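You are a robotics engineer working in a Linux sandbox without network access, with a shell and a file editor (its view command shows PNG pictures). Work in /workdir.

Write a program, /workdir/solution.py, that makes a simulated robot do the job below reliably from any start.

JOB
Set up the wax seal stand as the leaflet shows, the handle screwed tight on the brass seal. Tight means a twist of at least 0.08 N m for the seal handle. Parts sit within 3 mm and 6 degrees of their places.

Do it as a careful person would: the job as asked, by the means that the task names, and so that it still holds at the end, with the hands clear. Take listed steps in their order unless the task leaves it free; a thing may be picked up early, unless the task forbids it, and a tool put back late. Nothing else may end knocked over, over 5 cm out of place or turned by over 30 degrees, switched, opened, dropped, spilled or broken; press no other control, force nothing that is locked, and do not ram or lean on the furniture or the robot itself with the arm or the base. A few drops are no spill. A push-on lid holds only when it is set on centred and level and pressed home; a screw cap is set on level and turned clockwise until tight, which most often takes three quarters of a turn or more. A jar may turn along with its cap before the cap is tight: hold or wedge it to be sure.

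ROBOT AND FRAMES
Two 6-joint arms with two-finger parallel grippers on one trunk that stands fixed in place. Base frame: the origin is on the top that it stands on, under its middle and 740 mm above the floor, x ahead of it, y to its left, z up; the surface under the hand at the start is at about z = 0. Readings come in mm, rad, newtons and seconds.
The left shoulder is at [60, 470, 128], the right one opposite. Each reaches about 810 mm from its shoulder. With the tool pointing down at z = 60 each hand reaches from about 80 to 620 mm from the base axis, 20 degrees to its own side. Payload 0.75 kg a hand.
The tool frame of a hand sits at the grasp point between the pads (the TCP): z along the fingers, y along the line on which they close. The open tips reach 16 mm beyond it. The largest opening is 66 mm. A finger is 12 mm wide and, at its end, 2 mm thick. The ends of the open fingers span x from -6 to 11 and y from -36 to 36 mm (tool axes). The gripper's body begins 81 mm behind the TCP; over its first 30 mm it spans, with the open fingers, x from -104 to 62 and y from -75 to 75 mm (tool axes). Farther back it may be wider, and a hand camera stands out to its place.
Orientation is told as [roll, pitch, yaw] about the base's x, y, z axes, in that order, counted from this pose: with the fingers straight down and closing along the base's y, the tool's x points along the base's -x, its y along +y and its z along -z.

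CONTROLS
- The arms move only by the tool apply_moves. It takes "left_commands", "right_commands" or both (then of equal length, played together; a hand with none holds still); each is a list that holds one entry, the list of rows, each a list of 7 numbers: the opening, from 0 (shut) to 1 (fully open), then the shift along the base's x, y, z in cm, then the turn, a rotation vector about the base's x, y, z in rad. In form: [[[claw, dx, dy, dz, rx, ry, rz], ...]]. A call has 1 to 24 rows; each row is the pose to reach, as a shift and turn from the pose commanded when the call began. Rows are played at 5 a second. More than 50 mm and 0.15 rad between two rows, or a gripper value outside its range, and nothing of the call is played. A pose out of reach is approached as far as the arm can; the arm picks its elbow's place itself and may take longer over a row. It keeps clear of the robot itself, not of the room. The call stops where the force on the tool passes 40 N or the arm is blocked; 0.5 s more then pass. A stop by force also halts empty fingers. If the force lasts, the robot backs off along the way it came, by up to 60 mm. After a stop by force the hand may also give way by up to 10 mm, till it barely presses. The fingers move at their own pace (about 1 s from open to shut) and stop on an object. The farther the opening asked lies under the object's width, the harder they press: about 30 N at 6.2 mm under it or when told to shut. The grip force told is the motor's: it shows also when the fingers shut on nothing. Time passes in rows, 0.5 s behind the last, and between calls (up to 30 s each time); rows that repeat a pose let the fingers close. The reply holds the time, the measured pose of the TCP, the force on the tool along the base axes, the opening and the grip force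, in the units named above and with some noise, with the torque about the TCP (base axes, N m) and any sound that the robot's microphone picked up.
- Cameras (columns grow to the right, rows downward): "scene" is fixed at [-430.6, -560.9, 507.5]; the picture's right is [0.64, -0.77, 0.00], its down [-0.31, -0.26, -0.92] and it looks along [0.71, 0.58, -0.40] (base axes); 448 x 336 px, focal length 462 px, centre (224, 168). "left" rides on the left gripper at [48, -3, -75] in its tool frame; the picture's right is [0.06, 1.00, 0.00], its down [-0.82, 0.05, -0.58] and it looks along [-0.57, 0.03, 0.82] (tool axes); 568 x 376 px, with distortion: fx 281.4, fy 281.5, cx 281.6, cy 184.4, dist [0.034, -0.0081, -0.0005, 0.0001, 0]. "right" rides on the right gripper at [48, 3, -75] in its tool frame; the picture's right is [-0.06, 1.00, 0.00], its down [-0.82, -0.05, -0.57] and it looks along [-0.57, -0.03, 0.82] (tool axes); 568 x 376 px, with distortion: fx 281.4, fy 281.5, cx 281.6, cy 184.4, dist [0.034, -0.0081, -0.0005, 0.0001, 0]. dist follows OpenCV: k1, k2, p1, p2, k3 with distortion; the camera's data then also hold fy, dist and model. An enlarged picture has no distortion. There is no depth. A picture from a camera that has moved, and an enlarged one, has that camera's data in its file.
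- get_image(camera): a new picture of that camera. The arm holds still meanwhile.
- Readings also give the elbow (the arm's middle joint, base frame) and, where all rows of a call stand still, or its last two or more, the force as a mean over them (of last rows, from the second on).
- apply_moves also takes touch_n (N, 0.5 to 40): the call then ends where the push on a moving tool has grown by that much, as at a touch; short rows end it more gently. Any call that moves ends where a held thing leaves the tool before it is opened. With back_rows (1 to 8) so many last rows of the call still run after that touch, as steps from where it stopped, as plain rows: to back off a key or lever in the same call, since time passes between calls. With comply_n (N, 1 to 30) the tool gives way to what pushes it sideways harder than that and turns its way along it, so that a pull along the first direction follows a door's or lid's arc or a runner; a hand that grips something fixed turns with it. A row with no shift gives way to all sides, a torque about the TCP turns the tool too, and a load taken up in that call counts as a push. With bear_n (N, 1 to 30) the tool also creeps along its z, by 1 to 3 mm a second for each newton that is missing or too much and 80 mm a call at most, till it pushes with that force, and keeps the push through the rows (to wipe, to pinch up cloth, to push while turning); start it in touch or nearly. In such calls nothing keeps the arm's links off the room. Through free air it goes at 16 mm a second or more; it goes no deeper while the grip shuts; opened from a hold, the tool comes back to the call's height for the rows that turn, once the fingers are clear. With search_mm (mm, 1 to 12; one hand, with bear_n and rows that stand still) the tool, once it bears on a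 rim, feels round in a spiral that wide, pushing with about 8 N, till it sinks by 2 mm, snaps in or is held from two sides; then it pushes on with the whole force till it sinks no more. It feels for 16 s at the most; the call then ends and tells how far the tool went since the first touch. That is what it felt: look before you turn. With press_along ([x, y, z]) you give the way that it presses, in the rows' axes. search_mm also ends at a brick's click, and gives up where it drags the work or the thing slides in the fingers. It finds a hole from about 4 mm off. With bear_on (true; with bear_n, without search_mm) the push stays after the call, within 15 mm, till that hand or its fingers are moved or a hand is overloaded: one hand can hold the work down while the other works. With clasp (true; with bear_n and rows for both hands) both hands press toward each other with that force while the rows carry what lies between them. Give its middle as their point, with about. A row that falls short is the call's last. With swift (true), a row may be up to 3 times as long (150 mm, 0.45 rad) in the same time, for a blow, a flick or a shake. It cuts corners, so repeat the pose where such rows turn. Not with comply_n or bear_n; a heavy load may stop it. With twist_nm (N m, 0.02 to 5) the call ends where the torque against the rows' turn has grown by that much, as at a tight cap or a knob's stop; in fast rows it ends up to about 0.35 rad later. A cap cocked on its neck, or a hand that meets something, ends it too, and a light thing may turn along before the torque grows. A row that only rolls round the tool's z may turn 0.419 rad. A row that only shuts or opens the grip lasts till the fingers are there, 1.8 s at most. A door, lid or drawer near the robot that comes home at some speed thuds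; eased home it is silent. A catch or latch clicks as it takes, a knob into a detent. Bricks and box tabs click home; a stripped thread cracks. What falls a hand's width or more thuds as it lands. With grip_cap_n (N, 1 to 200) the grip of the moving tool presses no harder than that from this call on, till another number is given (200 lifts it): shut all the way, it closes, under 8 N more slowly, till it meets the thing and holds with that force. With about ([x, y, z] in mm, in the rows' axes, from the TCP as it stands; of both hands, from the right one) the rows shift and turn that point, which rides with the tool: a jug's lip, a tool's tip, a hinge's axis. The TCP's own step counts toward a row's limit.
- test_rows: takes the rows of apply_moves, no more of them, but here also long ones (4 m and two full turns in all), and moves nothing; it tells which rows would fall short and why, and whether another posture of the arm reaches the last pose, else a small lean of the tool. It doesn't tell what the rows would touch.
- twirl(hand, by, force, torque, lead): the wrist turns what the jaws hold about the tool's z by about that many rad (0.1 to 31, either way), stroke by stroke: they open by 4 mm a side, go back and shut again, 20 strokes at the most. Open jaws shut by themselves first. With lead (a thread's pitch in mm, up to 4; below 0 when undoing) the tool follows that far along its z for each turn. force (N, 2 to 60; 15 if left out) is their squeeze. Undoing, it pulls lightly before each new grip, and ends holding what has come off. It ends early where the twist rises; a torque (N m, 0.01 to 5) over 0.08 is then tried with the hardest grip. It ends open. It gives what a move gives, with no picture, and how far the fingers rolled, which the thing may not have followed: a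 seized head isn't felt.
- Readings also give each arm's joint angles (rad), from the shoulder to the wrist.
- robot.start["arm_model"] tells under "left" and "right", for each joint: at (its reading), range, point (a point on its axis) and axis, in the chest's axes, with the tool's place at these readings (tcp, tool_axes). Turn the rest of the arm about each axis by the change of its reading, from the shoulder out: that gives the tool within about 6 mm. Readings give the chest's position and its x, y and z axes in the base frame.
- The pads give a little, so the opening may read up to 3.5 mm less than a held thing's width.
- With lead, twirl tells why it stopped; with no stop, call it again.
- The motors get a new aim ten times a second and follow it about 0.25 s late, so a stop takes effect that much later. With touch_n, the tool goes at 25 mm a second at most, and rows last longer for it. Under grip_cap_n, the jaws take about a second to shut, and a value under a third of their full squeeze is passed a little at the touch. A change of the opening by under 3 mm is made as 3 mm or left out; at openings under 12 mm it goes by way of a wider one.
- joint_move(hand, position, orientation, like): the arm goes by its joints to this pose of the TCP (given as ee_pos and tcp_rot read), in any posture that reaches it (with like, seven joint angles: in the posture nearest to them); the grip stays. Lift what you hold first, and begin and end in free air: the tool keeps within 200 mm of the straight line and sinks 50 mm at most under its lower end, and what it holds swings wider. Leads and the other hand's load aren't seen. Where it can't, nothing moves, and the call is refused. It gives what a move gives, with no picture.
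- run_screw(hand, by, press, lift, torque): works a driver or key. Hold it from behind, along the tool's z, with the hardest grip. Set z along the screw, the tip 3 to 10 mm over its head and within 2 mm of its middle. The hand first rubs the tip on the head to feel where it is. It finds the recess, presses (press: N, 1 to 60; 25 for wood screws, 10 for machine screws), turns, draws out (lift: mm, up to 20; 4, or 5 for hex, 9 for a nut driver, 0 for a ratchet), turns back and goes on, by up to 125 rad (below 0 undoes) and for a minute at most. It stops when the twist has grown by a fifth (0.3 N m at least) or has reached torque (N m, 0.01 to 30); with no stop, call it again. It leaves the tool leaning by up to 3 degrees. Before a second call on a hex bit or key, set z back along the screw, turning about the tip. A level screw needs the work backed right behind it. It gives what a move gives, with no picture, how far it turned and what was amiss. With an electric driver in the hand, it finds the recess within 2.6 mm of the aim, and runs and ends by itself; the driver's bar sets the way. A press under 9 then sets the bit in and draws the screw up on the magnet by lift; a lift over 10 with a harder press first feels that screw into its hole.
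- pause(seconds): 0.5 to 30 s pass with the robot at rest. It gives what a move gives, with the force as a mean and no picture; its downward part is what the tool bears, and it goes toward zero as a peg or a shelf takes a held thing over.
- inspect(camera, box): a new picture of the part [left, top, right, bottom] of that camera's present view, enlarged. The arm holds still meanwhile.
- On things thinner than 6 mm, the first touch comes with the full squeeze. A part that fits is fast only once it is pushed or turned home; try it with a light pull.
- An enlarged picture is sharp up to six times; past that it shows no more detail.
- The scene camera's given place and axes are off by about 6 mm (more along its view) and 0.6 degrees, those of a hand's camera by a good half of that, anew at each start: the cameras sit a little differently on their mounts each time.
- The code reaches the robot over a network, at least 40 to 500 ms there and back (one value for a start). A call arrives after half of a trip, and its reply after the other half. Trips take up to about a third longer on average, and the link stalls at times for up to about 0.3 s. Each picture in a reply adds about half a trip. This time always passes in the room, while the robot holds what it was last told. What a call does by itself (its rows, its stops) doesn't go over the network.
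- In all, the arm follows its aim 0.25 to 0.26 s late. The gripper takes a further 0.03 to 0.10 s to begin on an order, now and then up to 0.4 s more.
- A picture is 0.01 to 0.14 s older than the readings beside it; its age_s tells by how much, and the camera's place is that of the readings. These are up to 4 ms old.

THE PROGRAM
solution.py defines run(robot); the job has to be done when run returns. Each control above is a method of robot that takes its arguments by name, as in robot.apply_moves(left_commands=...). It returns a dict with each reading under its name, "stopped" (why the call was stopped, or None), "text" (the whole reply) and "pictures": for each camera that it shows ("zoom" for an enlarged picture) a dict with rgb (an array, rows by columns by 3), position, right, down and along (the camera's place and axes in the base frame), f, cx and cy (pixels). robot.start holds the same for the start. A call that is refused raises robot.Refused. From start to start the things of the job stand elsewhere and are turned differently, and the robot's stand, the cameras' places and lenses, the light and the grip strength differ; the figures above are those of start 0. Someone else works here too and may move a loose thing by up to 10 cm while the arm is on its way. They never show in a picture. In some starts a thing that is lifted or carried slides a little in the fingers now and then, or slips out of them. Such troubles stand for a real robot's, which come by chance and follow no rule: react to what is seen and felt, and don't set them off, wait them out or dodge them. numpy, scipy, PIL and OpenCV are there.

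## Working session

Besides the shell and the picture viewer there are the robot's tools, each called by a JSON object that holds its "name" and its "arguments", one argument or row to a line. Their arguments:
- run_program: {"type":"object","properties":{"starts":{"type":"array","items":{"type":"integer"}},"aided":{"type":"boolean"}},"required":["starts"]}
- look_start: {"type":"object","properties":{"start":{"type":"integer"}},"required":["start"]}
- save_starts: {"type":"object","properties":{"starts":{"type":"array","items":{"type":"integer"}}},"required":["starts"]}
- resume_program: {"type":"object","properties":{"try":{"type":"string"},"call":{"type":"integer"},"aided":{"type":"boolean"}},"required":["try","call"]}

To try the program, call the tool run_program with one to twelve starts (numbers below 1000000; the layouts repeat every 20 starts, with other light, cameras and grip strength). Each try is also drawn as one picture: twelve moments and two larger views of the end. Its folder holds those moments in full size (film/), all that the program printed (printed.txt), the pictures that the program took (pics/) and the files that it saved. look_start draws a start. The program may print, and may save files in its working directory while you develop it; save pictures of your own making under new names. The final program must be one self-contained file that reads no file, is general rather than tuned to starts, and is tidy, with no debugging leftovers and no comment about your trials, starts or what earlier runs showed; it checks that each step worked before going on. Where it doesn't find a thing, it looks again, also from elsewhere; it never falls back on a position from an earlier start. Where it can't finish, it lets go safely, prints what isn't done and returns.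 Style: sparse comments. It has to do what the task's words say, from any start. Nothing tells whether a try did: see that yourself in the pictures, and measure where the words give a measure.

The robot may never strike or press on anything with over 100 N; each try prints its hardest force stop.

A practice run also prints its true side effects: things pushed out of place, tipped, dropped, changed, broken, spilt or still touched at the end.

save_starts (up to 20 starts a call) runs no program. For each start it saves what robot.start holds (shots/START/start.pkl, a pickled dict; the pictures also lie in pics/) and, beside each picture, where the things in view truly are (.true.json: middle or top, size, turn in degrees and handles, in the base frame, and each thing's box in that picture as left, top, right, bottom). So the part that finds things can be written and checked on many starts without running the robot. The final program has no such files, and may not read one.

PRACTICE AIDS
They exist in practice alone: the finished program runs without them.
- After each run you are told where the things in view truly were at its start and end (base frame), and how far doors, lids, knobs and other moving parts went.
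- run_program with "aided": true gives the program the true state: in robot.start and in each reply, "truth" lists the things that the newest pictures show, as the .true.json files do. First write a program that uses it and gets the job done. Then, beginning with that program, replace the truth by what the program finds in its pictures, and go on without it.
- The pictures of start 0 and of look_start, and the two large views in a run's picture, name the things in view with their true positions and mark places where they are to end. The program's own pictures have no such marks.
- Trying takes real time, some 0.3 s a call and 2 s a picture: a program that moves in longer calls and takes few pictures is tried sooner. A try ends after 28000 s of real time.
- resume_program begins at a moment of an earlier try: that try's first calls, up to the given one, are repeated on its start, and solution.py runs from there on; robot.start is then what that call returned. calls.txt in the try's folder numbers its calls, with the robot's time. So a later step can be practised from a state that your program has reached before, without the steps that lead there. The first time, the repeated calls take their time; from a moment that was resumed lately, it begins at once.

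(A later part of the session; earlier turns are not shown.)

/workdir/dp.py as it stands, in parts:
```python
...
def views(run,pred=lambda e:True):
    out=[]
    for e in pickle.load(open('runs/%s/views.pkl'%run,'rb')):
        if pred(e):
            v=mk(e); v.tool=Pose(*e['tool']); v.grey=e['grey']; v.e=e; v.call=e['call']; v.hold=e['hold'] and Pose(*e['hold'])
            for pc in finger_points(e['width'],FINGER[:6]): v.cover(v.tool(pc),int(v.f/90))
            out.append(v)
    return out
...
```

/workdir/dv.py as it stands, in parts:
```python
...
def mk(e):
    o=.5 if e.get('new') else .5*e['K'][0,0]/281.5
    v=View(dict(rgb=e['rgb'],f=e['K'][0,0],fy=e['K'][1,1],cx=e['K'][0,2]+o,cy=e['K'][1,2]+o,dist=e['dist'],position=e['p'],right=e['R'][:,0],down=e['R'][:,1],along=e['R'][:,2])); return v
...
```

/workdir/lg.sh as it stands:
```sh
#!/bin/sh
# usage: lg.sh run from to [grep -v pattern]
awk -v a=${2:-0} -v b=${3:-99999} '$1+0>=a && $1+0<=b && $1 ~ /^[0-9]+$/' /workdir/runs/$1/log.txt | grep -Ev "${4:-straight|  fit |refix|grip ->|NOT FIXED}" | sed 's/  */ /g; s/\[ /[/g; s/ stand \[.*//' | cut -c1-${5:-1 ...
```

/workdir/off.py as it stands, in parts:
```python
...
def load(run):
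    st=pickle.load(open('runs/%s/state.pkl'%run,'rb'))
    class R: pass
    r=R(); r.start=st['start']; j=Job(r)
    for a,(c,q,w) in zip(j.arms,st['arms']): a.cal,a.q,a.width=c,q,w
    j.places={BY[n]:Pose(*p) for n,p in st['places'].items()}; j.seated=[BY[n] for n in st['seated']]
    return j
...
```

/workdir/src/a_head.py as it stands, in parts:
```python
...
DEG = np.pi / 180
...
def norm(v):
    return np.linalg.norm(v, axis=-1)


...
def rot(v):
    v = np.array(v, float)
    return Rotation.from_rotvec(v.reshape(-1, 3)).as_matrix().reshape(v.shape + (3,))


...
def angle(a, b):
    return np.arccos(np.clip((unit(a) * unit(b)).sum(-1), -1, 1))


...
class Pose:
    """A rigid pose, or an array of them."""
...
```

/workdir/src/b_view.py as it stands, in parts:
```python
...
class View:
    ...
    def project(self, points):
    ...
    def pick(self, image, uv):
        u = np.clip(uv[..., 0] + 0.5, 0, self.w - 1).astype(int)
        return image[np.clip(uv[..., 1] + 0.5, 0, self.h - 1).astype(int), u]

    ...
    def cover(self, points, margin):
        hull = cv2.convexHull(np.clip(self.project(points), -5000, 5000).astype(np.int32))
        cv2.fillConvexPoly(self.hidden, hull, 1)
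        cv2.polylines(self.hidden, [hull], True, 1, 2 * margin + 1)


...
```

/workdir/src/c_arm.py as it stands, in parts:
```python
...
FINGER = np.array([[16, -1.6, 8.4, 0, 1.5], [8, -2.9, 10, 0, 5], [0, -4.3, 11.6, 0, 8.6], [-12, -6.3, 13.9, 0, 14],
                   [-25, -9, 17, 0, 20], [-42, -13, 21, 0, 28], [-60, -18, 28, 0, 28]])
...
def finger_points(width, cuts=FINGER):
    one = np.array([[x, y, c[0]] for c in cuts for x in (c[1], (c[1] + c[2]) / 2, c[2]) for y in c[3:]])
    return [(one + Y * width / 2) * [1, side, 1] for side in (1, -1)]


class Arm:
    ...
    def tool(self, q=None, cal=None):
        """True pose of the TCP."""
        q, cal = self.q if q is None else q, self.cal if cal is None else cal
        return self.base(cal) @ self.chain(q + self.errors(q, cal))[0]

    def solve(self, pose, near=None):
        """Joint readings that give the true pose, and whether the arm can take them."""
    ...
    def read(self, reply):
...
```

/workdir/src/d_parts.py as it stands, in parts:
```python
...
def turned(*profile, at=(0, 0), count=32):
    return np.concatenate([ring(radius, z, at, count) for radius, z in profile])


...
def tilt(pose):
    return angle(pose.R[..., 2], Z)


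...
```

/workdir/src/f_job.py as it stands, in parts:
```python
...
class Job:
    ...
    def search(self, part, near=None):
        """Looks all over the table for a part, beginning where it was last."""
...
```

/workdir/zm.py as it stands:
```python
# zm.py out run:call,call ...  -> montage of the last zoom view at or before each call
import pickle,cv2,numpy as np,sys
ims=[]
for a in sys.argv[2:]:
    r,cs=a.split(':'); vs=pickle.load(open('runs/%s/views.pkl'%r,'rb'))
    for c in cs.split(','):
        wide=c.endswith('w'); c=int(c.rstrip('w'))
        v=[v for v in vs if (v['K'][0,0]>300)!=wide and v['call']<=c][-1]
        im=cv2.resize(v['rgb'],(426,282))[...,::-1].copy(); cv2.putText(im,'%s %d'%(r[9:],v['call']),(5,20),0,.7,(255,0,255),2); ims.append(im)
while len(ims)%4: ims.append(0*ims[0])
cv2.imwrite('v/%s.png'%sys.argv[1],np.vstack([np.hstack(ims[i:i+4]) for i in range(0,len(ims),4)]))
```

View /workdir/v/tl.png

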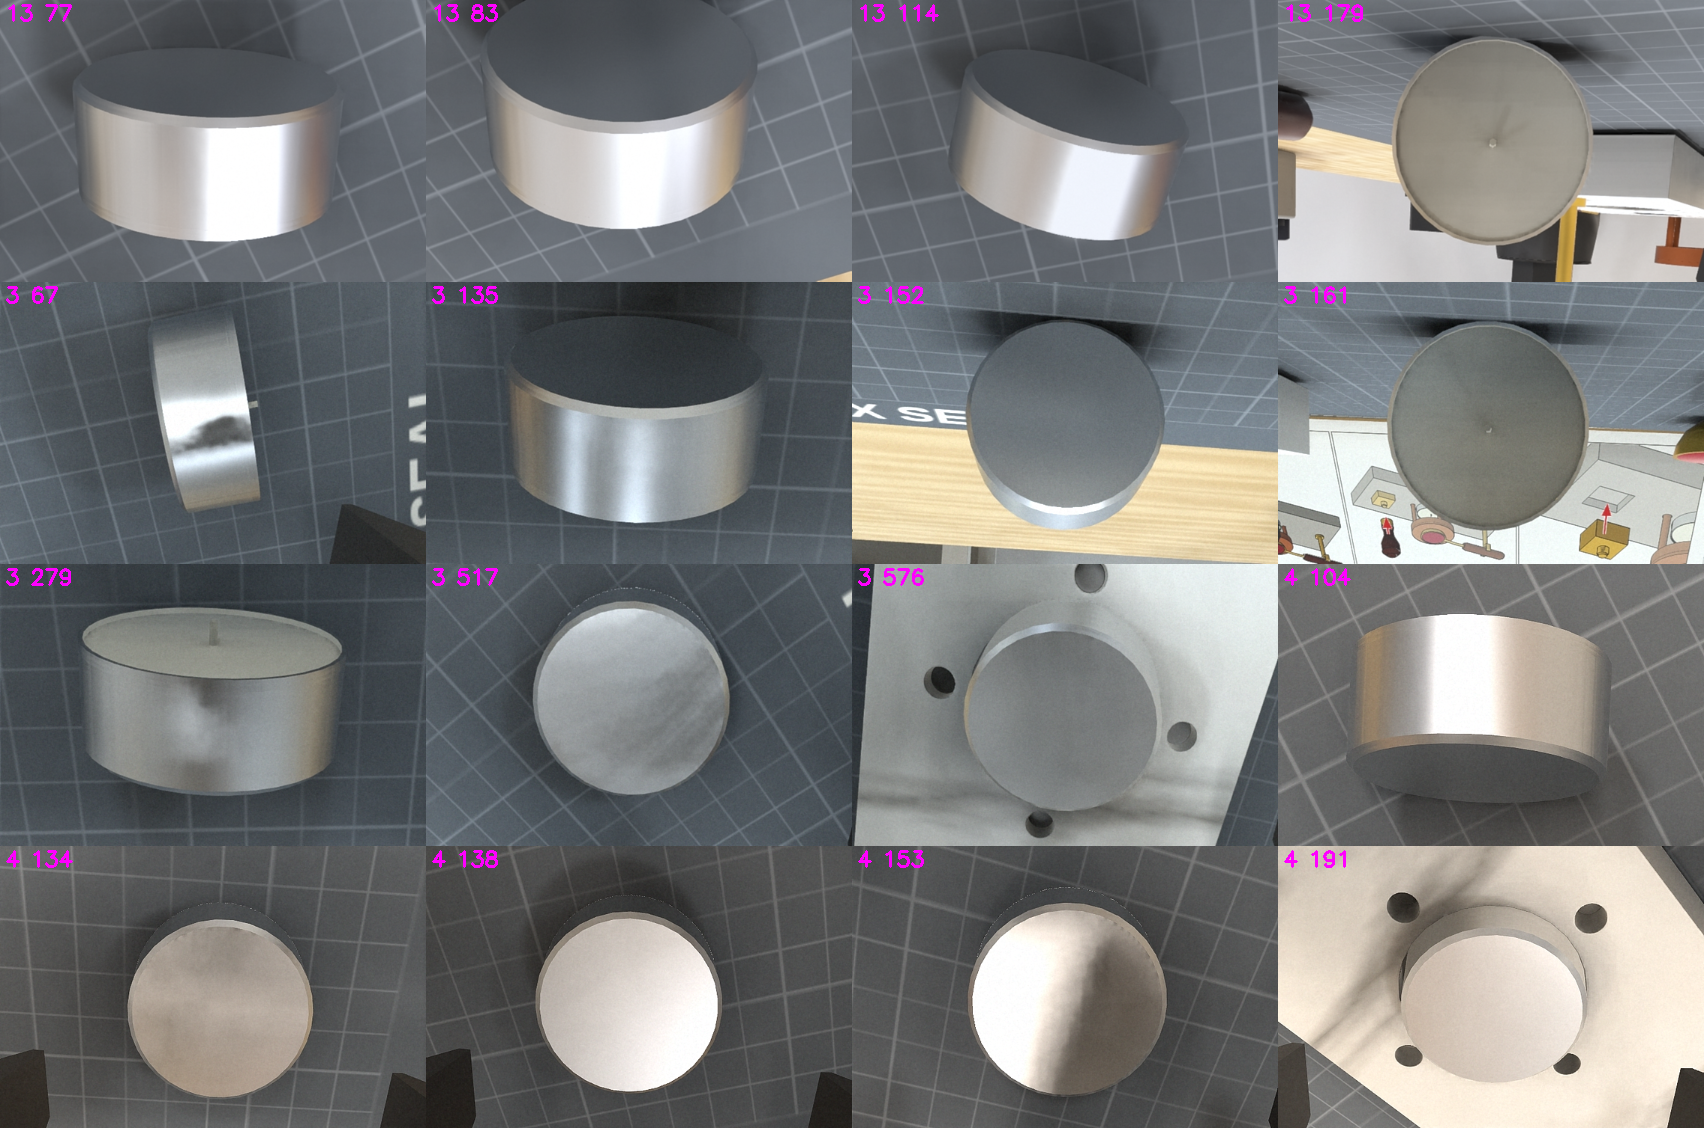

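```bash
cd /workdir && cat > t3.py <<'E'
from dp import *
import re,glob
cases=[]
for f in sorted(glob.glob('runs/02[678]_*/log.txt')):
    run=f.split('/')[1]; want=[]
    for l in open(f,errors='ignore'):
        m=re.match(r' *(\d+) +follow tea light [23] \[(.*?)\] \[(.*?)\]',l)
        if m: want.append((int(m[1]),Pose(np.array(m[2].split(),float),rot(np.array(m[3].split(),float)*DEG)),'m'))
        m=re.match(r' *(\d+) +in_place -> True tea light',l)
        if m: want.append((int(m[1]),Pose([0,0,23]),'p'))
    cs=[c for c,_,_ in want]
    vs=views(run,lambda e:any(c-6<=e['call']<=c for c in cs))
    for c,pose,k in want:
        v=[v for v in vs if c-6<=v.call<=c][-3 if k=='m' else -2:]
        cases.append((run,c,k,[dict(x.e) for x in v],pose.p,pose.R))
pickle.dump(cases,open('/tmp/tl.pkl','wb')); print(len(cases))
E
python3 t3.py; cat > t4.py <<'E'
from dp import *
def V(e):
    v=mk(e); v.tool=Pose(*e['tool']); v.grey=e['grey']; v.e=e; v.call=e['call']
    for pc in finger_points(e['width'],FINGER[:6]): v.cover(v.tool(pc),int(v.f/90))
    return v
cases=pickle.load(open('/tmp/tl.pkl','rb'))
def wick(view,pose):
    scale=view.f/norm(view.cam.p-pose.p)
    g=np.log(view.rgb.mean(2)+10)
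    dots=np.abs(cv2.GaussianBlur(g,(0,0),0.35*scale)-cv2.GaussianBlur(g,(0,0),0.9*scale))
    inner,outer=(view.pick(dots,view.project(pose(p))) for p in (turned(*[(r,z) for r in (.5,1,1.5,2,2.5) for z in (15,17)]),turned(*[(r,15) for r in range(6,13)])))
    return inner.max(),np.percentile(outer,90)
if __name__=='__main__':
  for run,c,k,es,p,R in cases:
    pose=Pose(p,R); v=[V(e) for e in es if e['K'][0,0]>300][-1]
    a=np.degrees(angle(v.cam.p-pose.p,pose.R[:,2])); q=pose if a<90 else pose@Pose(Z*16,rot(X*np.pi))
    i,o=wick(v,q)
    print('%s %d %s tilt %d ang %d: %.3f %.3f %.1f'%(run[:3]+run[9:],c,k,np.degrees(tilt(pose)),a,i,o,i/(o+.003)),end=' | ')
E
python3 t4.py | fold -w 4000
```

```text
134
02642 31 m tilt 0 ang 19: 0.179 0.007 18.4 | 02642 66 p tilt 0 ang 33: 0.262 0.003 47.6 | 02646 35 m tilt 0 ang 16: 0.131 0.004 18.6 | 02646 92 p tilt 0 ang 19: 0.151 0.004 21.1 | 02649 40 m tilt 0 ang 17: 0.135 0.004 20.5 | 02649 71 p tilt 0 ang 18: 0.215 0.003 33.4 | 02650 30 m tilt 0 ang 20: 0.241 0.004 35.7 | 02650 111 p tilt 0 ang 32: 0.227 0.002 47.2 | 02651 35 m tilt 0 ang 18: 0.223 0.003 40.0 | 02651 66 p tilt 0 ang 19: 0.202 0.002 41.3 | 02652 31 m tilt 0 ang 19: 0.184 0.003 29.2 | 02652 242 m tilt 0 ang 18: 0.127 0.005 16.0 | 02652 292 p tilt 0 ang 20: 0.283 0.003 43.7 | 02653 34 m tilt 0 ang 19: 0.227 0.003 35.9 | 02653 63 p tilt 0 ang 18: 0.206 0.002 39.1 | 02654 31 m tilt 0 ang 18: 0.150 0.005 18.5 | 02654 59 p tilt 0 ang 22: 0.178 0.004 24.6 | 02655 45 m tilt 0 ang 17: 0.143 0.003 23.0 | 02655 79 p tilt 0 ang 33: 0.211 0.002 39.8 | 02656 40 m tilt 0 ang 16: 0.156 0.005 20.6 | 02656 78 p tilt 0 ang 21: 0.214 0.003 33.6 | 02658 98 m tilt 0 ang 4: 0.055 0.004 7.7 | 02658 127 p tilt 0 ang 5: 0.091 0.004 12.5 | 02760 35 m tilt 0 ang 16: 0.121 0.004 16.4 | 02760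 129 p tilt 0 ang 17: 0.188 0.004 26.6 | 02761 37 m tilt 0 ang 19: 0.244 0.002 44.4 | 02761 111 p tilt 0 ang 22: 0.248 0.003 44.7 | 02762 33 m tilt 0 ang 18: 0.106 0.004 14.6 | 02762 107 p tilt 0 ang 22: 0.165 0.004 25.4 | 02763 33 m tilt 0 ang 17: 0.188 0.003 31.0 | 02763 72 p tilt 0 ang 32: 0.226 0.002 50.1 | 02764 40 m tilt 0 ang 22: 0.225 0.003 40.8 | 02764 92 p tilt 0 ang 20: 0.230 0.003 37.0 | 02765 43 m tilt 0 ang 5: 0.125 0.002 24.2 | 02765 92 p tilt 0 ang 3: 0.224 0.003 35.0 | 02767 33 m tilt 0 ang 17: 0.189 0.001 42.8 | 02767 73 p tilt 0 ang 33: 0.196 0.001 55.6 | 02768 34 m tilt 0 ang 16: 0.203 0.003 33.9 | 02768 62 p tilt 0 ang 20: 0.238 0.004 34.3 | 02772 39 m tilt 0 ang 19: 0.160 0.003 26.2 | 02772 77 p tilt 0 ang 21: 0.261 0.003 45.3 | 02775 34 m tilt 0 ang 17: 0.136 0.005 17.1 | 02775 75 p tilt 0 ang 21: 0.158 0.005 20.3 | 02775 314 p tilt 0 ang 34: 0.226 0.002 44.4 | 02777 43 m tilt 22 ang 11: 0.218 0.005 27.2 | 02777 76 m tilt 0 ang 16: 0.239 0.003 39.8 | 02777 112 p tilt 0 ang 20: 0.169 0.004 24.7 | 02779 37 m tilt 0 ang 8: 0.168 0.004 24.4 | 02779 86 m tilt 17 ang 20: 0.222 0.003 37.0 | 02779 95 m tilt 16 ang 17: 0.174 0.003 28.9 | 02779 129 p tilt 0 ang 21: 0.229 0.004 32.6 | 02813 44 m tilt 0 ang 6: 0.138 0.001 30.7 | 02813 77 m tilt 90 ang 104: 0.004 0.027 0.1 | 02813 83 m tilt 73 ang 103: 0.003 0.002 0.6 | 02813 89 m tilt 90 ang 104: 0.004 0.023 0.2 | 02813 95 m tilt 72 ang 102: 0.003 0.002 0.5 | 02813 101 m tilt 90 ang 104: 0.005 0.028 0.2 | 02813 107 m tilt 72 ang 102: 0.004 0.003 0.6 | 02813 171 m tilt 89 ang 24: 0.003 0.002 0.7 | 02813 179 m tilt 89 ang 6: 0.088 0.005 11.7 | 02813 217 p tilt 0 ang 4: 0.092 0.002 18.0 | 02813 442 p tilt 0 ang 34: 0.203 0.002 44.2 | 02813 684 m tilt 24 ang 18: 0.153 0.002 31.3 | 02813 693 m tilt 23 ang 15: 0.164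 0.002 35.6 | 02813 769 m tilt 15 ang 13: 0.126 0.002 25.0 | 02813 776 m tilt 125 ang 145: 0.003 0.002 0.6 | 02813 784 m tilt 170 ang 170: 0.283 0.002 54.9 | 02813 793 m tilt 163 ang 166: 0.106 0.002 20.2 | 02813 801 m tilt 20 ang 19: 0.214 0.003 37.7 | 02813 859 p tilt 0 ang 16: 0.222 0.002 41.4 | 0282 198 m tilt 0 ang 17: 0.009 0.036 0.2 | 0282 207 m tilt 0 ang 18: 0.128 0.003 19.7 | 0282 238 p tilt 0 ang 21: 0.141 0.002 26.5 | 0282 265 p tilt 0 ang 33: 0.267 0.002 55.0 | 0283 34 m tilt 0 ang 59: 0.264 0.003 45.5 | 0283 135 m tilt 89 ang 63: 0.015 0.022 0.6 | 0283 143 m tilt 89 ang 9: 0.060 0.007 5.7 | 0283 152 m tilt 90 ang 18: 0.013 0.007 1.3 | 0283 161 m tilt 89 ang 5: 0.096 0.008 8.7 | 0283 169 m tilt 89 ang 66: 0.017 0.081 0.2 | 0283 177 m tilt 90 ang 4: 0.116 0.008 10.9 | 0283 186 m tilt 90 ang 67: 0.013 0.123 0.1 | 0283 194 m tilt 89 ang 5: 0.086 0.007 8.6 | 0283 201 m tilt 90 ang 105: 0.141 0.012 9.7 | 0283 232 m tilt 90 ang 5: 0.008 0.006 0.9 | 0283 239 m tilt 90 ang 104: 0.012 0.027 0.4 | 0283 272 m tilt 89 ang 6: 0.097 0.007 9.7 | 0283 279 m tilt 90 ang 104: 0.109 0.011 7.8 | 0283 31
0 m tilt 90 ang 5: 0.010 0.006 1.2 | 0283 318 m tilt 90 ang 104: 0.011 0.032 0.3 | 0283 348 m tilt 89 ang 4: 0.106 0.007 10.6 | 0283 360 m tilt 89 ang 4: 0.131 0.008 12.1 | 0283 368 m tilt 90 ang 105: 0.128 0.011 8.9 | 0283 398 m tilt 90 ang 5: 0.009 0.005 1.1 | 0283 406 m tilt 90 ang 104: 0.013 0.038 0.3 | 0283 437 m tilt 90 ang 4: 0.118 0.008 11.0 | 0283 444 m tilt 90 ang 105: 0.126 0.011 9.3 | 0283 474 m tilt 90 ang 5: 0.010 0.005 1.2 | 0283 486 m tilt 90 ang 13: 0.010 0.005 1.2 | 0283 517 m tilt 3 ang 14: 0.015 0.014 0.9 | 0283 525 m tilt 0 ang 19: 0.014 0.008 1.2 | 0283 576 m tilt 14 ang 22: 0.012 0.006 1.3 | 0283 584 m tilt 171 ang 154: 0.023 0.014 1.4 | 0283 593 m tilt 166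 ang 158: 0.013 0.008 1.2 | 0283 602 m tilt 171 ang 153: 0.017 0.020 0.7 | 0283 611 m tilt 179 ang 152: 0.019 0.013 1.1 | 0283 619 m tilt 14 ang 22: 0.011 0.006 1.2 | 0283 654 p tilt 0 ang 32: 0.006 0.004 0.9 | 0284 75 m tilt 0 ang 15: 0.320 0.003 54.3 | 0284 104 m tilt 90 ang 103: 0.011 0.025 0.4 | 0284 153 m tilt 3 ang 20: 0.052 0.018 2.5 | 0284 191 p tilt 0 ang 33: 0.006 0.004 0.9 | 0284 215 p tilt 0 ang 34: 0.006 0.004 0.9 | 0284 251 m tilt 1 ang 19: 0.013 0.016 0.7 | 0284 258 m tilt 0 ang 19: 0.012 0.013 0.8 | 0284 265 m tilt 2 ang 20: 0.017 0.011 1.2 | 0284 272 m tilt 2 ang 20: 0.013 0.013 0.8 | 0284 279 m tilt 2 ang 20: 0.011 0.015 0.7 | 0284 286 m tilt 1 ang 20: 0.012 0.014 0.7 | 0284 293 m tilt 1 ang 19: 0.014 0.012 0.9 | 0284 300 m tilt 1 ang 19: 0.012 0.013 0.8 | 0284 307 m tilt 1 ang 20: 0.025 0.013 1.5 | 0284 314 m tilt 1 ang 20: 0.012 0.015 0.7 | 0284 321 m tilt 2 ang 20: 0.011 0.014 0.6 | 0284 328 m tilt 1 ang 19: 0.012 0.013 0.7 | 0284 335 m tilt 2 ang 19: 0.012 0.017 0.6 | 0284 342 m tilt 0 ang 19: 0.011 0.015 0.6 | 0284 349 m tilt 1 ang 19: 0.014 0.015 0.8 | 0284 356 m tilt 1 ang 20: 0.012 0.014 0.7 | 0284 363 m tilt 2 ang 20: 0.011 0.013 0.7 | 0284 370 m tilt 1 ang 20: 0.010 0.013 0.6 | 0284 377 m tilt 2 ang 19: 0.012 0.014 0.7 | 0284 384 m tilt 1 ang 20: 0.013 0.014 0.7 | 0284 391 m tilt 1 ang 19: 0.012 0.014 0.7 | 
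```

```bash
cd /workdir && ./lg.sh 028_start13 462 520 'NOT FIXED' 170;  ./lg.sh 028_start13 520 660 'straight|  fit |grip ->|NOT FIXED' 150;  ./lg.sh 028_start13 640 660 'NOT FIXED' 170
```

```text
 462 fit stove moved [-0.65 -0.33 -0.87 0.09 -0.74 0.29] 0.66
 462 check_hold -> stove part [71.46 -151.48 12.62] [0.3 1.9 70.6]
 462 seat right 
 466 fit stove moved [0.05 -0. 0.1 0.02 0.14 -0.08] 0.71
 466 check_hold -> stove part [2.99 -8.22 56.02] [0.2 -0.4 90.1]
 467 straight -> err [1.21 2.57 2.6 ] F [2.9 5.6 6.2] 
 468 straight -> err [-0.02 1.12 -0.39] F [8.2 17.9 11.4] 
 470 fit stove moved [-0.16 -0.05 -0.09 0.08 -0.08 -0.04] 0.68
 470 check_hold -> stove part [0.07 -7.03 36.63] [0.5 -0.5 90. ]
 471 straight -> err [-0.74 -1.28 3.17] F [-9.9 -22. -2.9] 
 472 straight -> err [0.75 2.21 4.12] F [-5. -10.8 4.9] 
 473 straight -> err [0.83 2.45 4.51] F [10.2 22.1 10.3] 
 474 straight -> err [0.43 0.53 4.36] F [-0.8 -1.3 11.1] 
 475 straight -> err [-1.27 -2.41 -3.88] F [0.1 -3.2 0.3] 
 476 straight -> err [-0.63 -1.47 -1.01] F [-9.9 -20.5 4. ] 
 477 straight -> err [-0.05 -0.38 1.97] F [-9.3 -19.2 6.1] 
 478 straight -> err [1.03 0.76 1.56] F [0.5 0.8 15.6] 
 479 straight -> err [0.32 0.7 2.25] F [10.6 19.6 14.6] 
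 480 straight -> err [0.34 0.23 2.47] F [-8.2 -15.8 10.6] 
 481 straight -> err [-1.45 -3.92 -5.15] F [-5.6 -13.1 -1.2] 
 482 straight -> err [0.33 0.73 -2.26] F [-1.1 -3. 0.6] 
 483 straight -> err [-0.16 1.89 -0.69] F [11.1 22.4 10. ] 
 484 straight -> err [-0.37 0.52 0.95] F [-8.3 -16.7 3.9] 
 485 straight -> err [-0.36 0.53 1.94] F [-5.8 -10. 5.8] 
 486 straight -> err [-0.35 1.04 2.24] F [3.8 13.5 14.8] 
 487 straight -> err [-0.16 -4.41 -5.5 ] F [-9.5 -17.3 -4.9] 
 488 straight -> err [0.65 -1.28 -2.61] F [-10.3 -21.3 -1.1] 
 490 fit stove moved [-0.44 -0.06 -0.04 0.17 -1.1 0.01] 0.37
 490 fit stove moved [-1.4 -0.96 -2.46 1.43 -2.52 0.39] 0.71
 490 check_hold -> stove part [-0.63 -8.84 36.8 ] [3. 1.1 89.8]
 491 straight -> err [0.06 2.22 2.36] F [-3.4 -7.9 9.6] 
 492 straight -> err [0.84 3.33 3.45] F [3.1 10.5 15.5] 
 493 straight -> err [-0.56 1.8 0.06] F [6.6 19.6 18.6] 
 494 straight -> err [-0.96 1.09 0.16] F [-0.5 4.6 13. ] 
 495 straight -> err [-0.05 -5.41 -6.36] F [-5.5 -9.3 -4.3] 
 496 straight -> err [1.59 -2.28 -0.65] F [-7.5 -16.3 -3.8] 
 497 straight -> err [0.94 1.31 1.15] F [4.7 10.1 3.8] 
 498 straight -> err [0.42 1.75 -1.66] F [11. 22.8 8.5] 
 499 straight -> err [-0.06 0.09 -0.43] F [1.1 1.7 4.4] 
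 500 straight -> err [-0.6 -1.51 -0.97] F [2.2 7.4 7.5] 
 502 fit stove moved [0.21 -0. -0.02 0.01 0.45 -0.06] 0.24
 502 fit stove moved [1.52 0.2 -2.29 -0.13 1.37 -0.56] 0.37
 502 fit stove moved [1.01 0.18 -5.16 0.05 0.39 -0.21] 0.71
 502 check_hold -> stove part [0.33 -10.15 30.3 ] [-0.5 -0.2 90.4]
 503 straight -> err [-0.05 -1.28 -1.09] F [5. 8.4 0.2] 
 504 straight -> err [0.83 1.27 1.28] F [0.5 1.5 3.6] 
 505 straight -> err [-0.18 -1.87 -3.79] F [-3.4 -6.5 2.1] 
 506 straight -> err [-0.37 -0.29 -3.52] F [-4.7 -10.8 -7.8] 
 507 straight -> err [1.13 0.26 -0.41] F [9.2 20.2 1.2] 
 509 fit stove moved [-0.09 0.03 -0.02 -0.08 -0.2 -0.08] 0.71
 509 check_hold -> stove part [1.19 -8.29 36.57] [0.2 0.2 90. ]
 510 straight -> err [0.28 -0.56 0.97] F [-4.1 -12.1 -1.2] 
 511 straight -> err [0.15 -0.26 1.38] F [2.8 5.4 6. ] 
 512 straight -> err [-0.85 -0.89 -1.7 ] F [3.2 6.2 7.1] 
 513 straight -> err [-0.27 -0.49 -4. ] F [-4.8 -10.3 -8.5] 
 514 straight -> err [-0.26 0.38 -0.89] F [9.3 19.5 0.5] 
 515 straight -> err [-0.4 -0.04 -0.99] F [9.7 21.6 0.9] 
 516 straight -> err [-0.49 -0.87 0.33] F [-5.6 -10.1 -5.6] 
 517 straight -> err [0.46 -0.22 3.1 ] F [-9.3 -20.2 -5. ] 
 518 straight -> err [-0.26 1.7 1.12] F [3.5 8.5 4.5] 
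 519 straight -> err [0.03 0.52 0.74] F [-5.2 -11.7 -8.5] 
 520 straight -> err [0.53 0.38 0.09] F [5.8 15.5 2.4] 
 528 check_hold -> stove part [0.54 -6.74 38.67] [-0.2 -0.1 90.1]
 533 check_hold -> stove part [0.06 -8.36 29.88] [0.1 0.2 89.8]
 548 check_hold -> stove part [0.27 -8.21 29.75] [-0.1 0.3 89.9]
 552 check_hold -> stove part [-0.45 -7.32 37.52] [-0.2 0.6 90.1]
 557 check_hold -> stove part [-0.02 -6.75 29.84] [0.4 -0.2 90.1]
 563 check_hold -> stove part [-0.26 -5.29 29.98] [0.3 -0.4 90.1]
 571 check_hold -> stove part [0.96 -4.51 30.07] [0.3 -0.4 89.9]
 575 check_hold -> stove part [-0.95 -5.26 35.65] [0. 0.2 90.1]
 580 check_hold -> stove part [-0.15 -5.68 29.94] [0.1 0.1 90.1]
 587 check_hold -> stove part [0.25 -4.85 29.89] [0.2 -0.3 90. ]
 594 check_hold -> stove part [-0.22 -5.97 30.05] [0.2 -0.3 90. ]
 598 check_hold -> stove part [-0.9 -6.31 37.72] [0. 0.2 89.9]
 604 check_hold -> stove part [0.7 -6.95 30.02] [0.1 -0.3 89.9]
 612 check_hold -> stove part [1.11 -4. 30.1 ] [0. -0.1 90. ]
 619 check_hold -> stove part [0.57 -5.17 29.9 ] [0.2 -0.3 90. ]
 623 check_hold -> stove part [0.2 -5.36 37.79] [-0. 0.2 90. ]
 628 check_hold -> stove part [1.37 -7.3 30.09] [0.2 -0.7 89.9]
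 637 check_hold -> stove part [0.09 -4.87 29.88] [0.2 -0.3 90. ]
 646 check_hold -> stove part [-0.07 -5.24 30. ] [0.1 -0.1 90.1]
 647 seat TROUBLE the stove did not go in
 647 move TROUBLE the stove did not go in
 647 empty_hands 
 649 set_down right 
 654 check_hold -> stove part [76.12 -149.6 40.68] [0.3 -1. 89.8]
 658 let_go right
 640 straight -> err [-0.73 -3.07 -3.01] F [4. 10. 0.6] 
 641 straight -> err [-0.06 0.02 2.89] F [-10.1 -21.4 -4.1] 
 642 straight -> err [0.92 1.33 1.56] F [-1.4 -0.7 1.8] 
 643 straight -> err [-0.46 -0.98 0.42] F [3.2 5.9 2.8] 
 644 straight -> err [0.08 1. 3.9 ] F [4.2 9.4 12.8] 
 646 fit stove moved [-0.01 0.01 -0.02 0.01 0.03 -0.03] 0.68
 646 check_hold -> stove part [-0.07 -5.24 30. ] [0.1 -0.1 90.1]
 647 straight -> err [-1.34 -1.79 -6.23] F [-5.1 -11.6 -8.5] 
 647 seat TROUBLE the stove did not go in
 647 move TROUBLE the stove did not go in
 647 empty_hands 
 648 grip -> 0 55.1
 649 straight -> err [-0.54 -0.59 -6.19] F [-2.7 -6.6 -9.3] 
 649 set_down right 
 654 fit stove moved [-0.1 -0.03 -0.03 0.01 -0.2 0.12] 0.65
 654 check_hold -> stove part [76.12 -149.6 40.68] [0.3 -1. 89.8]
 655 straight -> err [0.66 -1.06 0.26] F [3. 2.6 5.1] 
 656 straight -> err [-0.88 -0.52 -0.12] F [2.3 3.6 5.4] 
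 657 straight -> err [-0.76 -0.07 -0.75] F [0.5 -0.4 6.2] 
 658 straight -> err [-0.19 1.04 1.54] F [3.6 5.3 11.6] 
 658 let_go right
 659 grip -> 67 65.9
 660 straight -> err [-1.48 -2.59 -7.61] F [-0.9 -1.6 -9.6] 
```

```bash
cd /workdir && grep -aE "check_hold ->|refix|NOT FIXED" runs/028_start13/log.txt | awk '$1>=185 && $1<=300 || $1>=400 && $1<=500 || $1>=690 && $1<=720' | sed 's/  */ /g; s/\[ /[/g' | cut -c1-190; python3 zm.py st 028_start13:243w,247w,256w,466w,470w,490w,502w,442w
```

```text
 189 check_hold -> tea light part [20.44 187.07 38.97] [-47.6 79.8 47.8] stand [0.17 -0.48 0.02] [0. 0. -0.1]
 194 check_hold -> tea light part [-0.25 1.24 49.79] [0.3 -0.2 -39.6] stand [0.31 0.29 0.03] [0. 0. 0.]
 198 check_hold -> tea light part [0.32 1.76 34.72] [0.4 0.2 -40. ] stand [0.32 0.31 -0.01] [-0. 0. 0.]
 203 check_hold -> tea light part [-1.13 0.21 28.81] [0.1 -0.7 -40.2] stand [0.28 0.24 -0.07] [-0. 0. 0.]
 211 check_hold -> tea light part [0.03 1.07 26.67] [0. 0.5 -40.4] stand [0.29 0.24 0.04] [-0. 0. -0.]
 239 check_hold -> stove part [8.64 -171.02 19.02] [-0.4 0.1 30.2] stand [0.29 0.24 0.04] [-0. 0. -0.]
 244 check_hold -> stove part [0.44 0.04 47.36] [-0.4 0.5 90.5] stand [0.2 0.51 0.05] [-0. 0. -0.]
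 248 check_hold -> stove part [0.37 -0.31 34.99] [0.1 -0.1 90. ] stand [0.15 0.34 0.02] [-0. 0. -0.]
 266 check_hold -> stove part [0.41 -0.39 33.65] [-0.1 0.3 89.8] stand [0.24 -0.52 0.02] [-0. 0. -0.]
 285 check_hold -> stove part [1.44 0.51 35.36] [0.1 -0.1 89.6] stand [0.23 -0.11 0.01] [-0. 0. -0.]
 296 check_hold -> stove part [-0.35 -0.5 29.72] [0.3 -0.4 90. ] stand [0.14 -0.06 -0.01] [-0. 0. -0.]
 404 check_hold -> stove part [1.11 -2. 30.52] [1. -1.6 90.1] stand [0.28 -6.39 0.02] [-0. 0. 0.1]
 412 check_hold -> stove part [-0.42 -5.08 30.12] [0.7 -0.7 90.2] stand [0.13 -8.06 0.02] [-0. 0. 0.1]
 421 check_hold -> stove part [-0.03 -5.2 29.84] [0.7 -0.8 90. ] stand [0.2 -8.54 0. ] [-0. 0. 0.1]
 429 check_hold -> stove part [76.8 -146.4 39. ] [3.5 -5. 61. ] stand [0.2 -8.54 0. ] [-0. 0. 0.1]
 462 check_hold -> stove part [71.46 -151.48 12.62] [0.3 1.9 70.6] stand [0.2 -8.54 0. ] [-0. 0. 0.1]
 466 check_hold -> stove part [2.99 -8.22 56.02] [0.2 -0.4 90.1] stand [0.2 -8.54 0. ] [-0. 0. 0.1]
 470 check_hold -> stove part [0.07 -7.03 36.63] [0.5 -0.5 90. ] stand [0.2 -8.54 0. ] [-0. 0. 0.1]
 490 check_hold -> stove part [-0.63 -8.84 36.8 ] [3. 1.1 89.8] stand [0.2 -8.54 0. ] [-0. 0. 0.1]
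 706 check_hold -> tea light part [1.59 -10.92 43.47] [-18.9 20. 86.3] stand [0.46 -0.05 0.06] [-0. 0. 0.]
 710 check_hold -> tea light part [1.45 -3.96 49.7 ] [1.2 -1.1 79.9] stand [0.31 0.04 0.07] [-0. 0. -0.]
 714 check_hold -> tea light part [0.54 -4.67 37.97] [-0. 0.2 79.5] stand [0.41 -0.11 -0. ] [-0. 0. 0.]
 719 check_hold -> tea light part [0.87 -5.12 29.95] [-1.5 0. 80.9] stand [0.39 -0.14 -0.02] [-0. 0. 0.]
```

View /workdir/v/st.png

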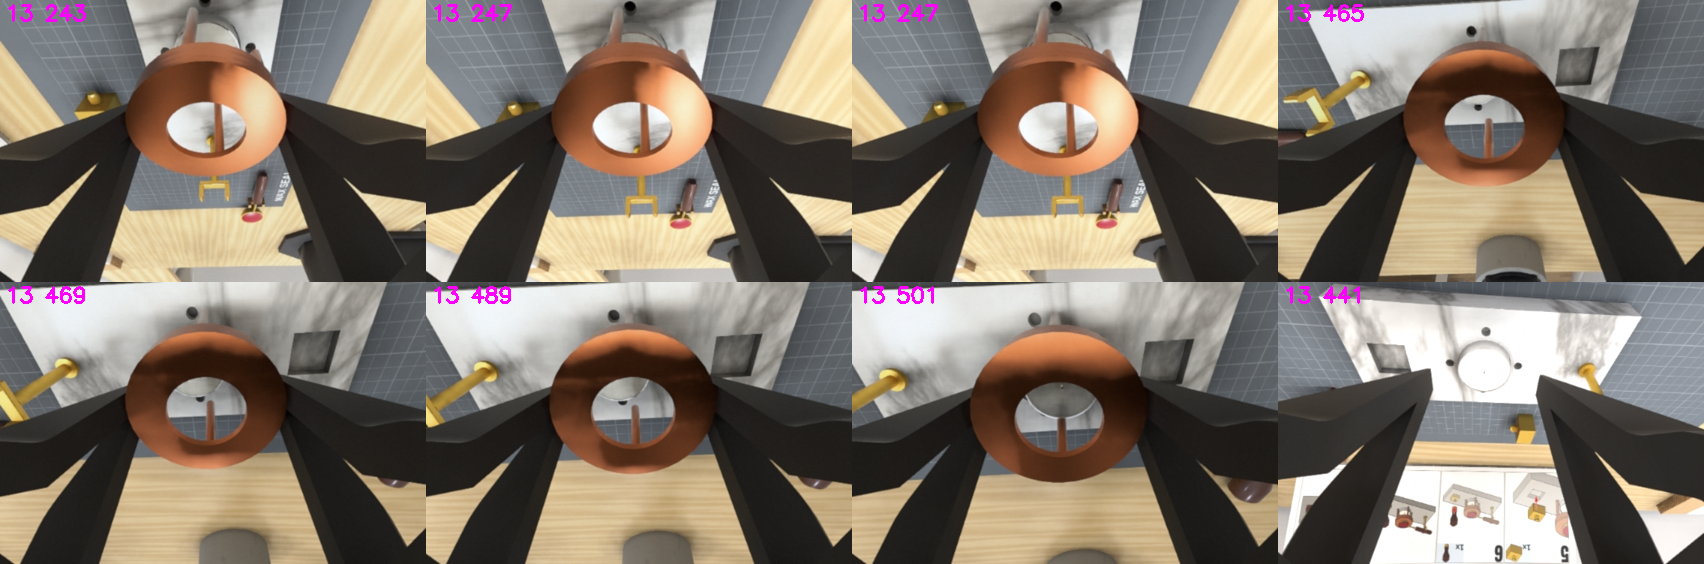

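```bash
cd /workdir && python3 - <<'E'
import glob,re,numpy as np
for f in sorted(glob.glob('runs/02[678]_*/log.txt')):
    a=[(int(m[1]),m[2],*map(float,m[3].split()[:2]),float(m[4].split()[2])) for m in (re.match(r' *(\d+) +check_hold -> (\w+).*stand \[(.*?)\] \[(.*?)\]',l) for l in open(f,errors='ignore')) if m]
    x=np.array([t[2:] for t in a]); k=np.abs(x[:,:2]).max(1).argmax()
    print(f[5:16],'med',np.median(x,0).round(1),'worst',a[k])
E
grep -aE "check_hold ->" runs/028_start13/log.txt | awk '$1>=296 && $1<=410' | sed 's/  */ /g; s/\[ /[/g' | cut -c1-190
```

```text
026_start42 med [ 0.3  0.1 -0.1] worst (43, 'tea', 0.12, 0.44, -0.2)
026_start46 med [0.3 0.3 0. ] worst (239, 'seal', 0.34, 1.95, 0.0)
026_start49 med [ 0.3  0.1 -0.1] worst (227, 'seal', 0.65, -0.01, -0.2)
026_start50 med [ 0.1  0.3 -0.1] worst (177, 'spoon', -0.02, 0.58, -0.1)
026_start51 med [0.3 0.1 0. ] worst (48, 'tea', 0.67, -0.14, 0.0)
026_start52 med [0.1 0.9 0. ] worst (262, 'tea', -0.11, 1.68, 0.1)
026_start53 med [0.2 0.2 0. ] worst (58, 'tea', 0.42, 0.29, -0.0)
026_start54 med [ 0.2  0.2 -0.1] worst (154, 'spoon', 0.26, 0.72, -0.0)
026_start55 med [ 0.2  0.1 -0.1] worst (320, 'seal', 0.5, 0.1, -0.1)
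026_start56 med [0.2 0.2 0. ] worst (251, 'handle', 0.66, 0.22, -0.1)
 296 check_hold -> stove part [-0.35 -0.5 29.72] [0.3 -0.4 90. ] stand [0.14 -0.06 -0.01] [-0. 0. -0.]
 306 check_hold -> stove part [1.2 0.69 35.69] [0.2 -0.2 90.1] stand [0.2 0.09 0.01] [-0. 0. 0.]
 312 check_hold -> stove part [0.42 1.08 29.81] [-0. -0.5 89.8] stand [0.13 -0.89 0.02] [-0. 0. 0.1]
 319 check_hold -> stove part [-0.12 -0.04 29.76] [0.2 -0.9 90.4] stand [0.19 -0.9 0.02] [-0. 0. 0.]
 329 check_hold -> stove part [0.75 -1.27 32.26] [-0.1 0.3 90.1] stand [0.21 -0.86 0.01] [-0. 0. -0.]
 336 check_hold -> stove part [0.26 0.21 29.75] [0.3 -0.5 89.8] stand [0.13 -2.27 0.01] [-0. 0. 0.]
 351 check_hold -> stove part [0.5 -1.59 35.27] [-0.1 0.2 90.4] stand [0.28 -3.11 -0. ] [-0. 0. 0.]
 363 check_hold -> stove part [0.03 -2. 29.38] [0.5 -0.8 89.9] stand [0.26 -4.46 0.01] [-0. 0. 0.]
 372 check_hold -> stove part [-0.66 -4.49 29.9 ] [1.1 0.9 90. ] stand [0.18 -5.55 0.03] [-0. 0. 0.1]
 376 check_hold -> stove part [0.39 -4.18 37.03] [0.4 -0.2 90.4] stand [0.19 -4.89 0.02] [-0. 0. 0.]
 383 check_hold -> stove part [-0.59 -4.73 29.95] [0.3 -0.6 90.1] stand [0.17 -6.15 0. ] [-0. 0. 0.]
 399 check_hold -> stove part [3.97 -4.97 37.04] [0.7 -1.2 90.3] stand [0.28 -6.39 0.02] [-0. 0. 0.1]
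 404 check_hold -> stove part [1.11 -2. 30.52] [1. -1.6 90.1] stand [0.28 -6.39 0.02] [-0. 0. 0.1]Traceback (most recent call last):
  File "<stdin>", line 4, in <module>
IndexError: too many indices for array: array is 1-dimensional, but 2 were indexed
```

```bash
cd /workdir && cat > st2.py <<'E'
from off import *
import glob,re
rows=[]
for d in sorted(sum([glob.glob('runs/%s_*'%r) for r in sys.argv[1:]],[])):
    L=open(d+'/log.txt',errors='ignore').read().splitlines(); start=None; ev=[]
    for l in L:
        w=l.split()
        if len(w)<2 or not w[0].isdigit(): continue
        if w[1]=='take' and 'TROUBLE' not in l: cur=w[3]
        if w[1]=='seat' and 'TROUBLE' not in l: start=int(w[0]); errs=[]
        elif start and w[1]=='straight': errs.append(np.array(re.search(r'err \[(.*?)\]',l)[1].split(),float))
        elif start and (w[1]=='let_go' or w[1]=='seat'):
            if int(w[0])-start>8: ev.append((cur,start,int(w[0]),np.median(norm(np.array(errs)[:,:2]))))
            start=None
    if not ev: continue
    j=load(d[5:]); vs=[(e['call'],e['side'],e['tool'],e['fixed']) for e in pickle.load(open(d+'/views.pkl','rb')) if e['K'][0,0]<300]
    for cur,a,b,e in ev:
        v=[v for v in vs if a<v[0]<=b]; arm=j.arms[v[-1][1]=='right']; q=arm.solve(Pose(*v[-1][2]))[0]
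        rows.append((cur,b-a,e,q,d[5:8]+d[14:],arm.side[0],np.mean([x[3] for x in v])))
for r in sorted(rows,key=lambda r:r[3][2]): print('%s %d e%.1f b%.2f p%.2f %s%s f%.1f'%(r[0][:3],r[1],r[2],r[3][2],r[3][4],r[4],r[5],r[6]),end=' | ')
E
python3 st2.py 026 027 028
```

```text
tea 15 e0.7 b0.92 p1.27 02658l f1.0 | sea 37 e1.1 b0.98 p1.18 02651l f1.0 | tea 16 e0.5 b1.04 p1.40 0284l f1.0 | sea 46 e0.8 b1.04 p1.36 02646l f1.0 | spo 16 e0.6 b1.05 p1.43 02765l f1.0 | sto 14 e0.9 b1.05 p1.39 02656r f1.0 | spo 28 e0.6 b1.06 p1.37 02658l f0.5 | sto 185 e1.1 b1.07 p1.34 02813r f1.0 | tea 20 e0.7 b1.08 p1.38 02772l f1.0 | tea 33 e0.8 b1.11 p1.35 02652l f1.0 | tea 15 e0.8 b1.17 p1.36 02655r f1.0 | spo 16 e0.8 b1.17 p1.39 02760l f0.5 | sto 14 e0.5 b1.18 p1.32 02767l f1.0 | tea 38 e0.8 b1.18 p1.24 02764l f1.0 | sto 16 e0.5 b1.19 p1.31 02642r f1.0 | sto 27 e0.6 b1.19 p1.31 02762r f1.0 | sea 22 e0.7 b1.20 p1.64 02655r f1.0 | spo 20 e1.0 b1.20 p1.48 02764l f0.5 | sto 21 e0.9 b1.20 p1.33 0283r f1.0 | sto 77 e0.9 b1.20 p1.32 02763r f1.0 | sto 44 e1.1 b1.20 p1.14 02653r f1.0 | sto 15 e1.0 b1.21 p1.32 02650r f1.0 | tea 25 e0.8 b1.21 p1.31 02775r f1.0 | spo 24 e1.1 b1.22 p1.48 02772l f0.5 | tea 38 e0.7 b1.22 p1.32 02813l f1.0 | sto 27 e0.7 b1.22 p1.30 02654r f1.0 | sto 183 e0.9 b1.23 p1.13 02813r f1.0 | tea 35 e1.2 b1.23 p0.96 02765l f1.0 | sto 53 e1.2 b1.24 p1.12 02813r f1.0 | tea 16 e0.8 b1.24 p1.26 02649l f1.0 | tea 15 e0.7 b1.26 p1.20 02767l f1.0 | tea 15 e0.6 b1.29 p1.27 02653l f1.0 | sto 15 e0.4 b1.31 p1.36 02779r f1.0 | han 21 e0.8 b1.31 p1.34 02813r f1.0 | han 28 e0.7 b1.32 p1.33 02653r f1.0 | tea 43 e0.9 b1.33 p1.22 02813l f1.0 | spo 14 e0.7 b1.33 p1.42 02649l f0.5 | sto 15 e0.6 b1.33 p1.32 02651r f1.0 | spo 22 e0.6 b1.33 p1.36 02779l f1.0 | spo 35 e0.7 b1.37 p1.30 02652l f1.0 | sto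 47 e1.0 b1.37 p1.27 02764r f1.0 | sto 15 e0.7 b1.38 p1.30 02772r f1.0 | sea 14 e0.3 b1.38 p1.19 02653r f1.0 | han 14 e0.9 b1.39 p1.31 02656r f1.0 | sto 15 e0.4 b1.39 p1.26 02761l f1.0 | sto 14 e0.9 b1.40 p1.27 02652r f1.0 | tea 20 e0.7 b1.40 p1.26 02779r f1.0 | tea 181 e0.9 b1.40 p1.02 02652l f1.0 | sea 22 e1.2 b1.40 p1.19 02813r f1.0 | han 15 e0.5 b1.40 p1.33 02761r f1.0 | sto 21 e0.8 b1.41 p1.26 02646l f1.0 | tea 20 e1.0 b1.42 p1.25 02656l f1.0 | tea 43 e0.7 b1.43 p1.22 02646l f1.0 | han 36 e1.0 b1.43 p1.27 02646r f1.0 | spo 16 e0.5 b1.43 p1.26 02767l f0.5 | tea 13 e1.1 b1.43 p1.19 02651r f1.0 | tea 60 e1.1 b1.44 p1.19 02761l f1.0 | spo 17 e1.0 b1.45 p1.29 02777l f1.0 | sto 15 e0.6 b1.46 p1.20 02775l f1.0 | sto 16 e0.7 b1.47 p1.21 02655l f1.0 | spo 18 e0.9 b1.47 p1.28 02813l f0.5 | tea 22 e0.6 b1.47 p1.23 02777r f1.0 | sea 13 e0.4 b1.48 p1.16 02656r f1.0 | sea 34 e0.7 b1.48 p1.28 02655r f1.0 | spo 30 e0.8 b1.48 p1.26 02653l f1.0 | sto 28 e1.4 b1.48 p1.23 02777r f1.0 | spo 14 e0.8 b1.48 p1.38 02761l f1.0 | sto 15 e0.8 b1.49 p1.22 02768l f1.0 | han 15 e0.9 b1.49 p1.29 0283r f1.0 | han 17 e0.7 b1.49 p1.31 02655r f1.0 | tea 59 e0.7 b1.49 p1.21 02762l f1.0 | tea 16 e0.6 b1.49 p1.17 0283l f1.0 | tea 14 e0.5 b1.50 p1.19 02654l f1.0 | han 14 e0.6 b1.50 p1.32 02768r f1.0 | sto 50 e0.7 b1.50 p1.18 02649r f1.0 | sea 35 e0.7 b1.50 p1.16 02761r f1.0 | han 14 e0.4 b1.50 p1.25 02642r f1.0 | han 43 e0.9 b1.50 p1.28 02763r f1.0 | han 15 e0.9 b1.51 p1.25 02762r f1.0 | han 16 e1.0 b1.51 p1.29 02655r f1.0 | tea 20 e0.8 b1.51 p1.16 02763l f1.0 | han 25 e0.9 b1.51 p1.30 02775r f1.0 | tea 13 e0.6 b1.52 p1.18 0282l f1.0 | tea 16 e1.1 b1.52 p1.15 0283l f1.0 | sto 14 e0.6 b1.52 p1.19 02658r f1.0 | tea 62 e0.9 b1.52 p1.16 02650l f1.0 | han 16 e0.9 b1.52 p1.26 02650r f1.0 | han 14 e0.5 b1.53 p1.25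 02654r f1.0 | tea 14 e0.4 b1.53 p1.15 02768l f1.0 | han 38 e0.8 b1.53 p1.22 0282r f1.0 | tea 13 e0.4 b1.54 p1.16 02642l f1.0 | sto 197 e0.8 b1.54 p1.12 02775l f1.0 | spo 15 e0.5 b1.55 p1.24 02651l f1.0 | sea 67 e0.9 b1.57 p1.11 02642r f1.0 | spo 14 e0.6 b1.58 p1.29 02656l f0.5 | sea 36 e0.7 b1.58 p1.09 02762r f1.0 | sea 19 e1.4 b1.59 p1.09 0282r f1.0 | sea 57 e1.1 b1.59 p1.11 02763r f1.0 | sea 17 e0.8 b1.59 p1.15 02768r f1.0 | sea 35 e0.8 b1.59 p1.11 0283r f1.0 | sea 31 e0.8 b1.59 p1.11 02650r f1.0 | sea 40 e0.9 b1.60 p1.12 02775r f1.0 | sea 45 e1.0 b1.61 p1.09 02654r f1.0 | spo 29 e0.6 b1.61 p1.31 02768l f0.5 | han 15 e0.8 b1.61 p1.27 02764r f1.0 | han 20 e1.0 b1.63 p1.28 02772r f1.0 | spo 15 e0.4 b1.63 p1.25 02646l f1.0 | han 15 e0.6 b1.63 p1.27 02652r f1.0 | han 21 e0.8 b1.63 p1.28 02779r f1.0 | tea 14 e0.8 b1.63 p0.98 02779r f1.0 | sto 37 e0.6 b1.65 p1.14 02765r f1.0 | spo 15 e0.5 b1.66 p1.25 02654l f1.0 | han 35 e0.7 b1.66 p1.22 02651r f1.0 | spo 15 e0.6 b1.67 p1.20 0283l f0.5 | spo 16 e0.6 b1.68 p1.18 02655l f0.5 | spo 16 e0.4 b1.68 p1.20 02763l f1.0 | spo 15 e0.4 b1.68 p1.19 0283l f0.5 | sea 14 e0.8 b1.68 p1.04 02655r f1.0 | sea 22 e0.9 b1.69 p1.15 02779r f1.0 | spo 17 e0.6 b1.69 p1.20 02650l f1.0 | spo 15 e0.7 b1.69 p1.39 0282l f1.0 | spo 15 e0.8 b1.70 p1.16 02775l f0.5 | sto 23 e0.6 b1.71 p1.12 02760r f1.0 | sea 36 e0.7 b1.71 p1.08 02764r f1.0 | sea 14 e1.1 b1.72 p0.97 02655r f1.0 | han 15 e0.4 b1.73 p1.19 02658r f1.0 | sea 40 e0.8 b1.73 p1.11 02772r f1.0 | sea 15 e0.3 b1.73 p1.11 02652r f1.0 | tea 23 e1.1 b1.73 p0.68 02813l f1.0 | han 24 e0.8 b1.73 p1.19 02649r f1.0 | han 16 e0.9 b1.74 p1.21 02777r f1.0 | han 15 e1.0 b1.74 p1.19 02767r f1.0 | tea 80 e0.9 b1.74 p1.05 02760r f1.0 | spo 21 e0.6 b1.75 p1.30 02642l f1.0 | sea 14 e0.4 b1.80 p1.05 02777r f1.0 | sea 14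 e0.6 b1.81 p1.02 02658r f1.0 | sea 14 e1.0 b1.82 p1.05 02767r f1.0 | sea 15 e0.6 b1.82 p1.01 02649r f1.0 | sto 15 e0.7 b1.83 p0.76 0282l f1.0 | spo 15 e0.4 b1.84 p1.18 02762l f1.0 | han 27 e1.0 b1.85 p1.14 02765r f1.0 | han 15 e1.3 b1.94 p1.11 02760r f1.0 | sea 26 e0.9 b1.94 p0.96 02765r f1.0 | sea 15 e0.7 b2.01 p0.94 02760r f1.0 | 
```

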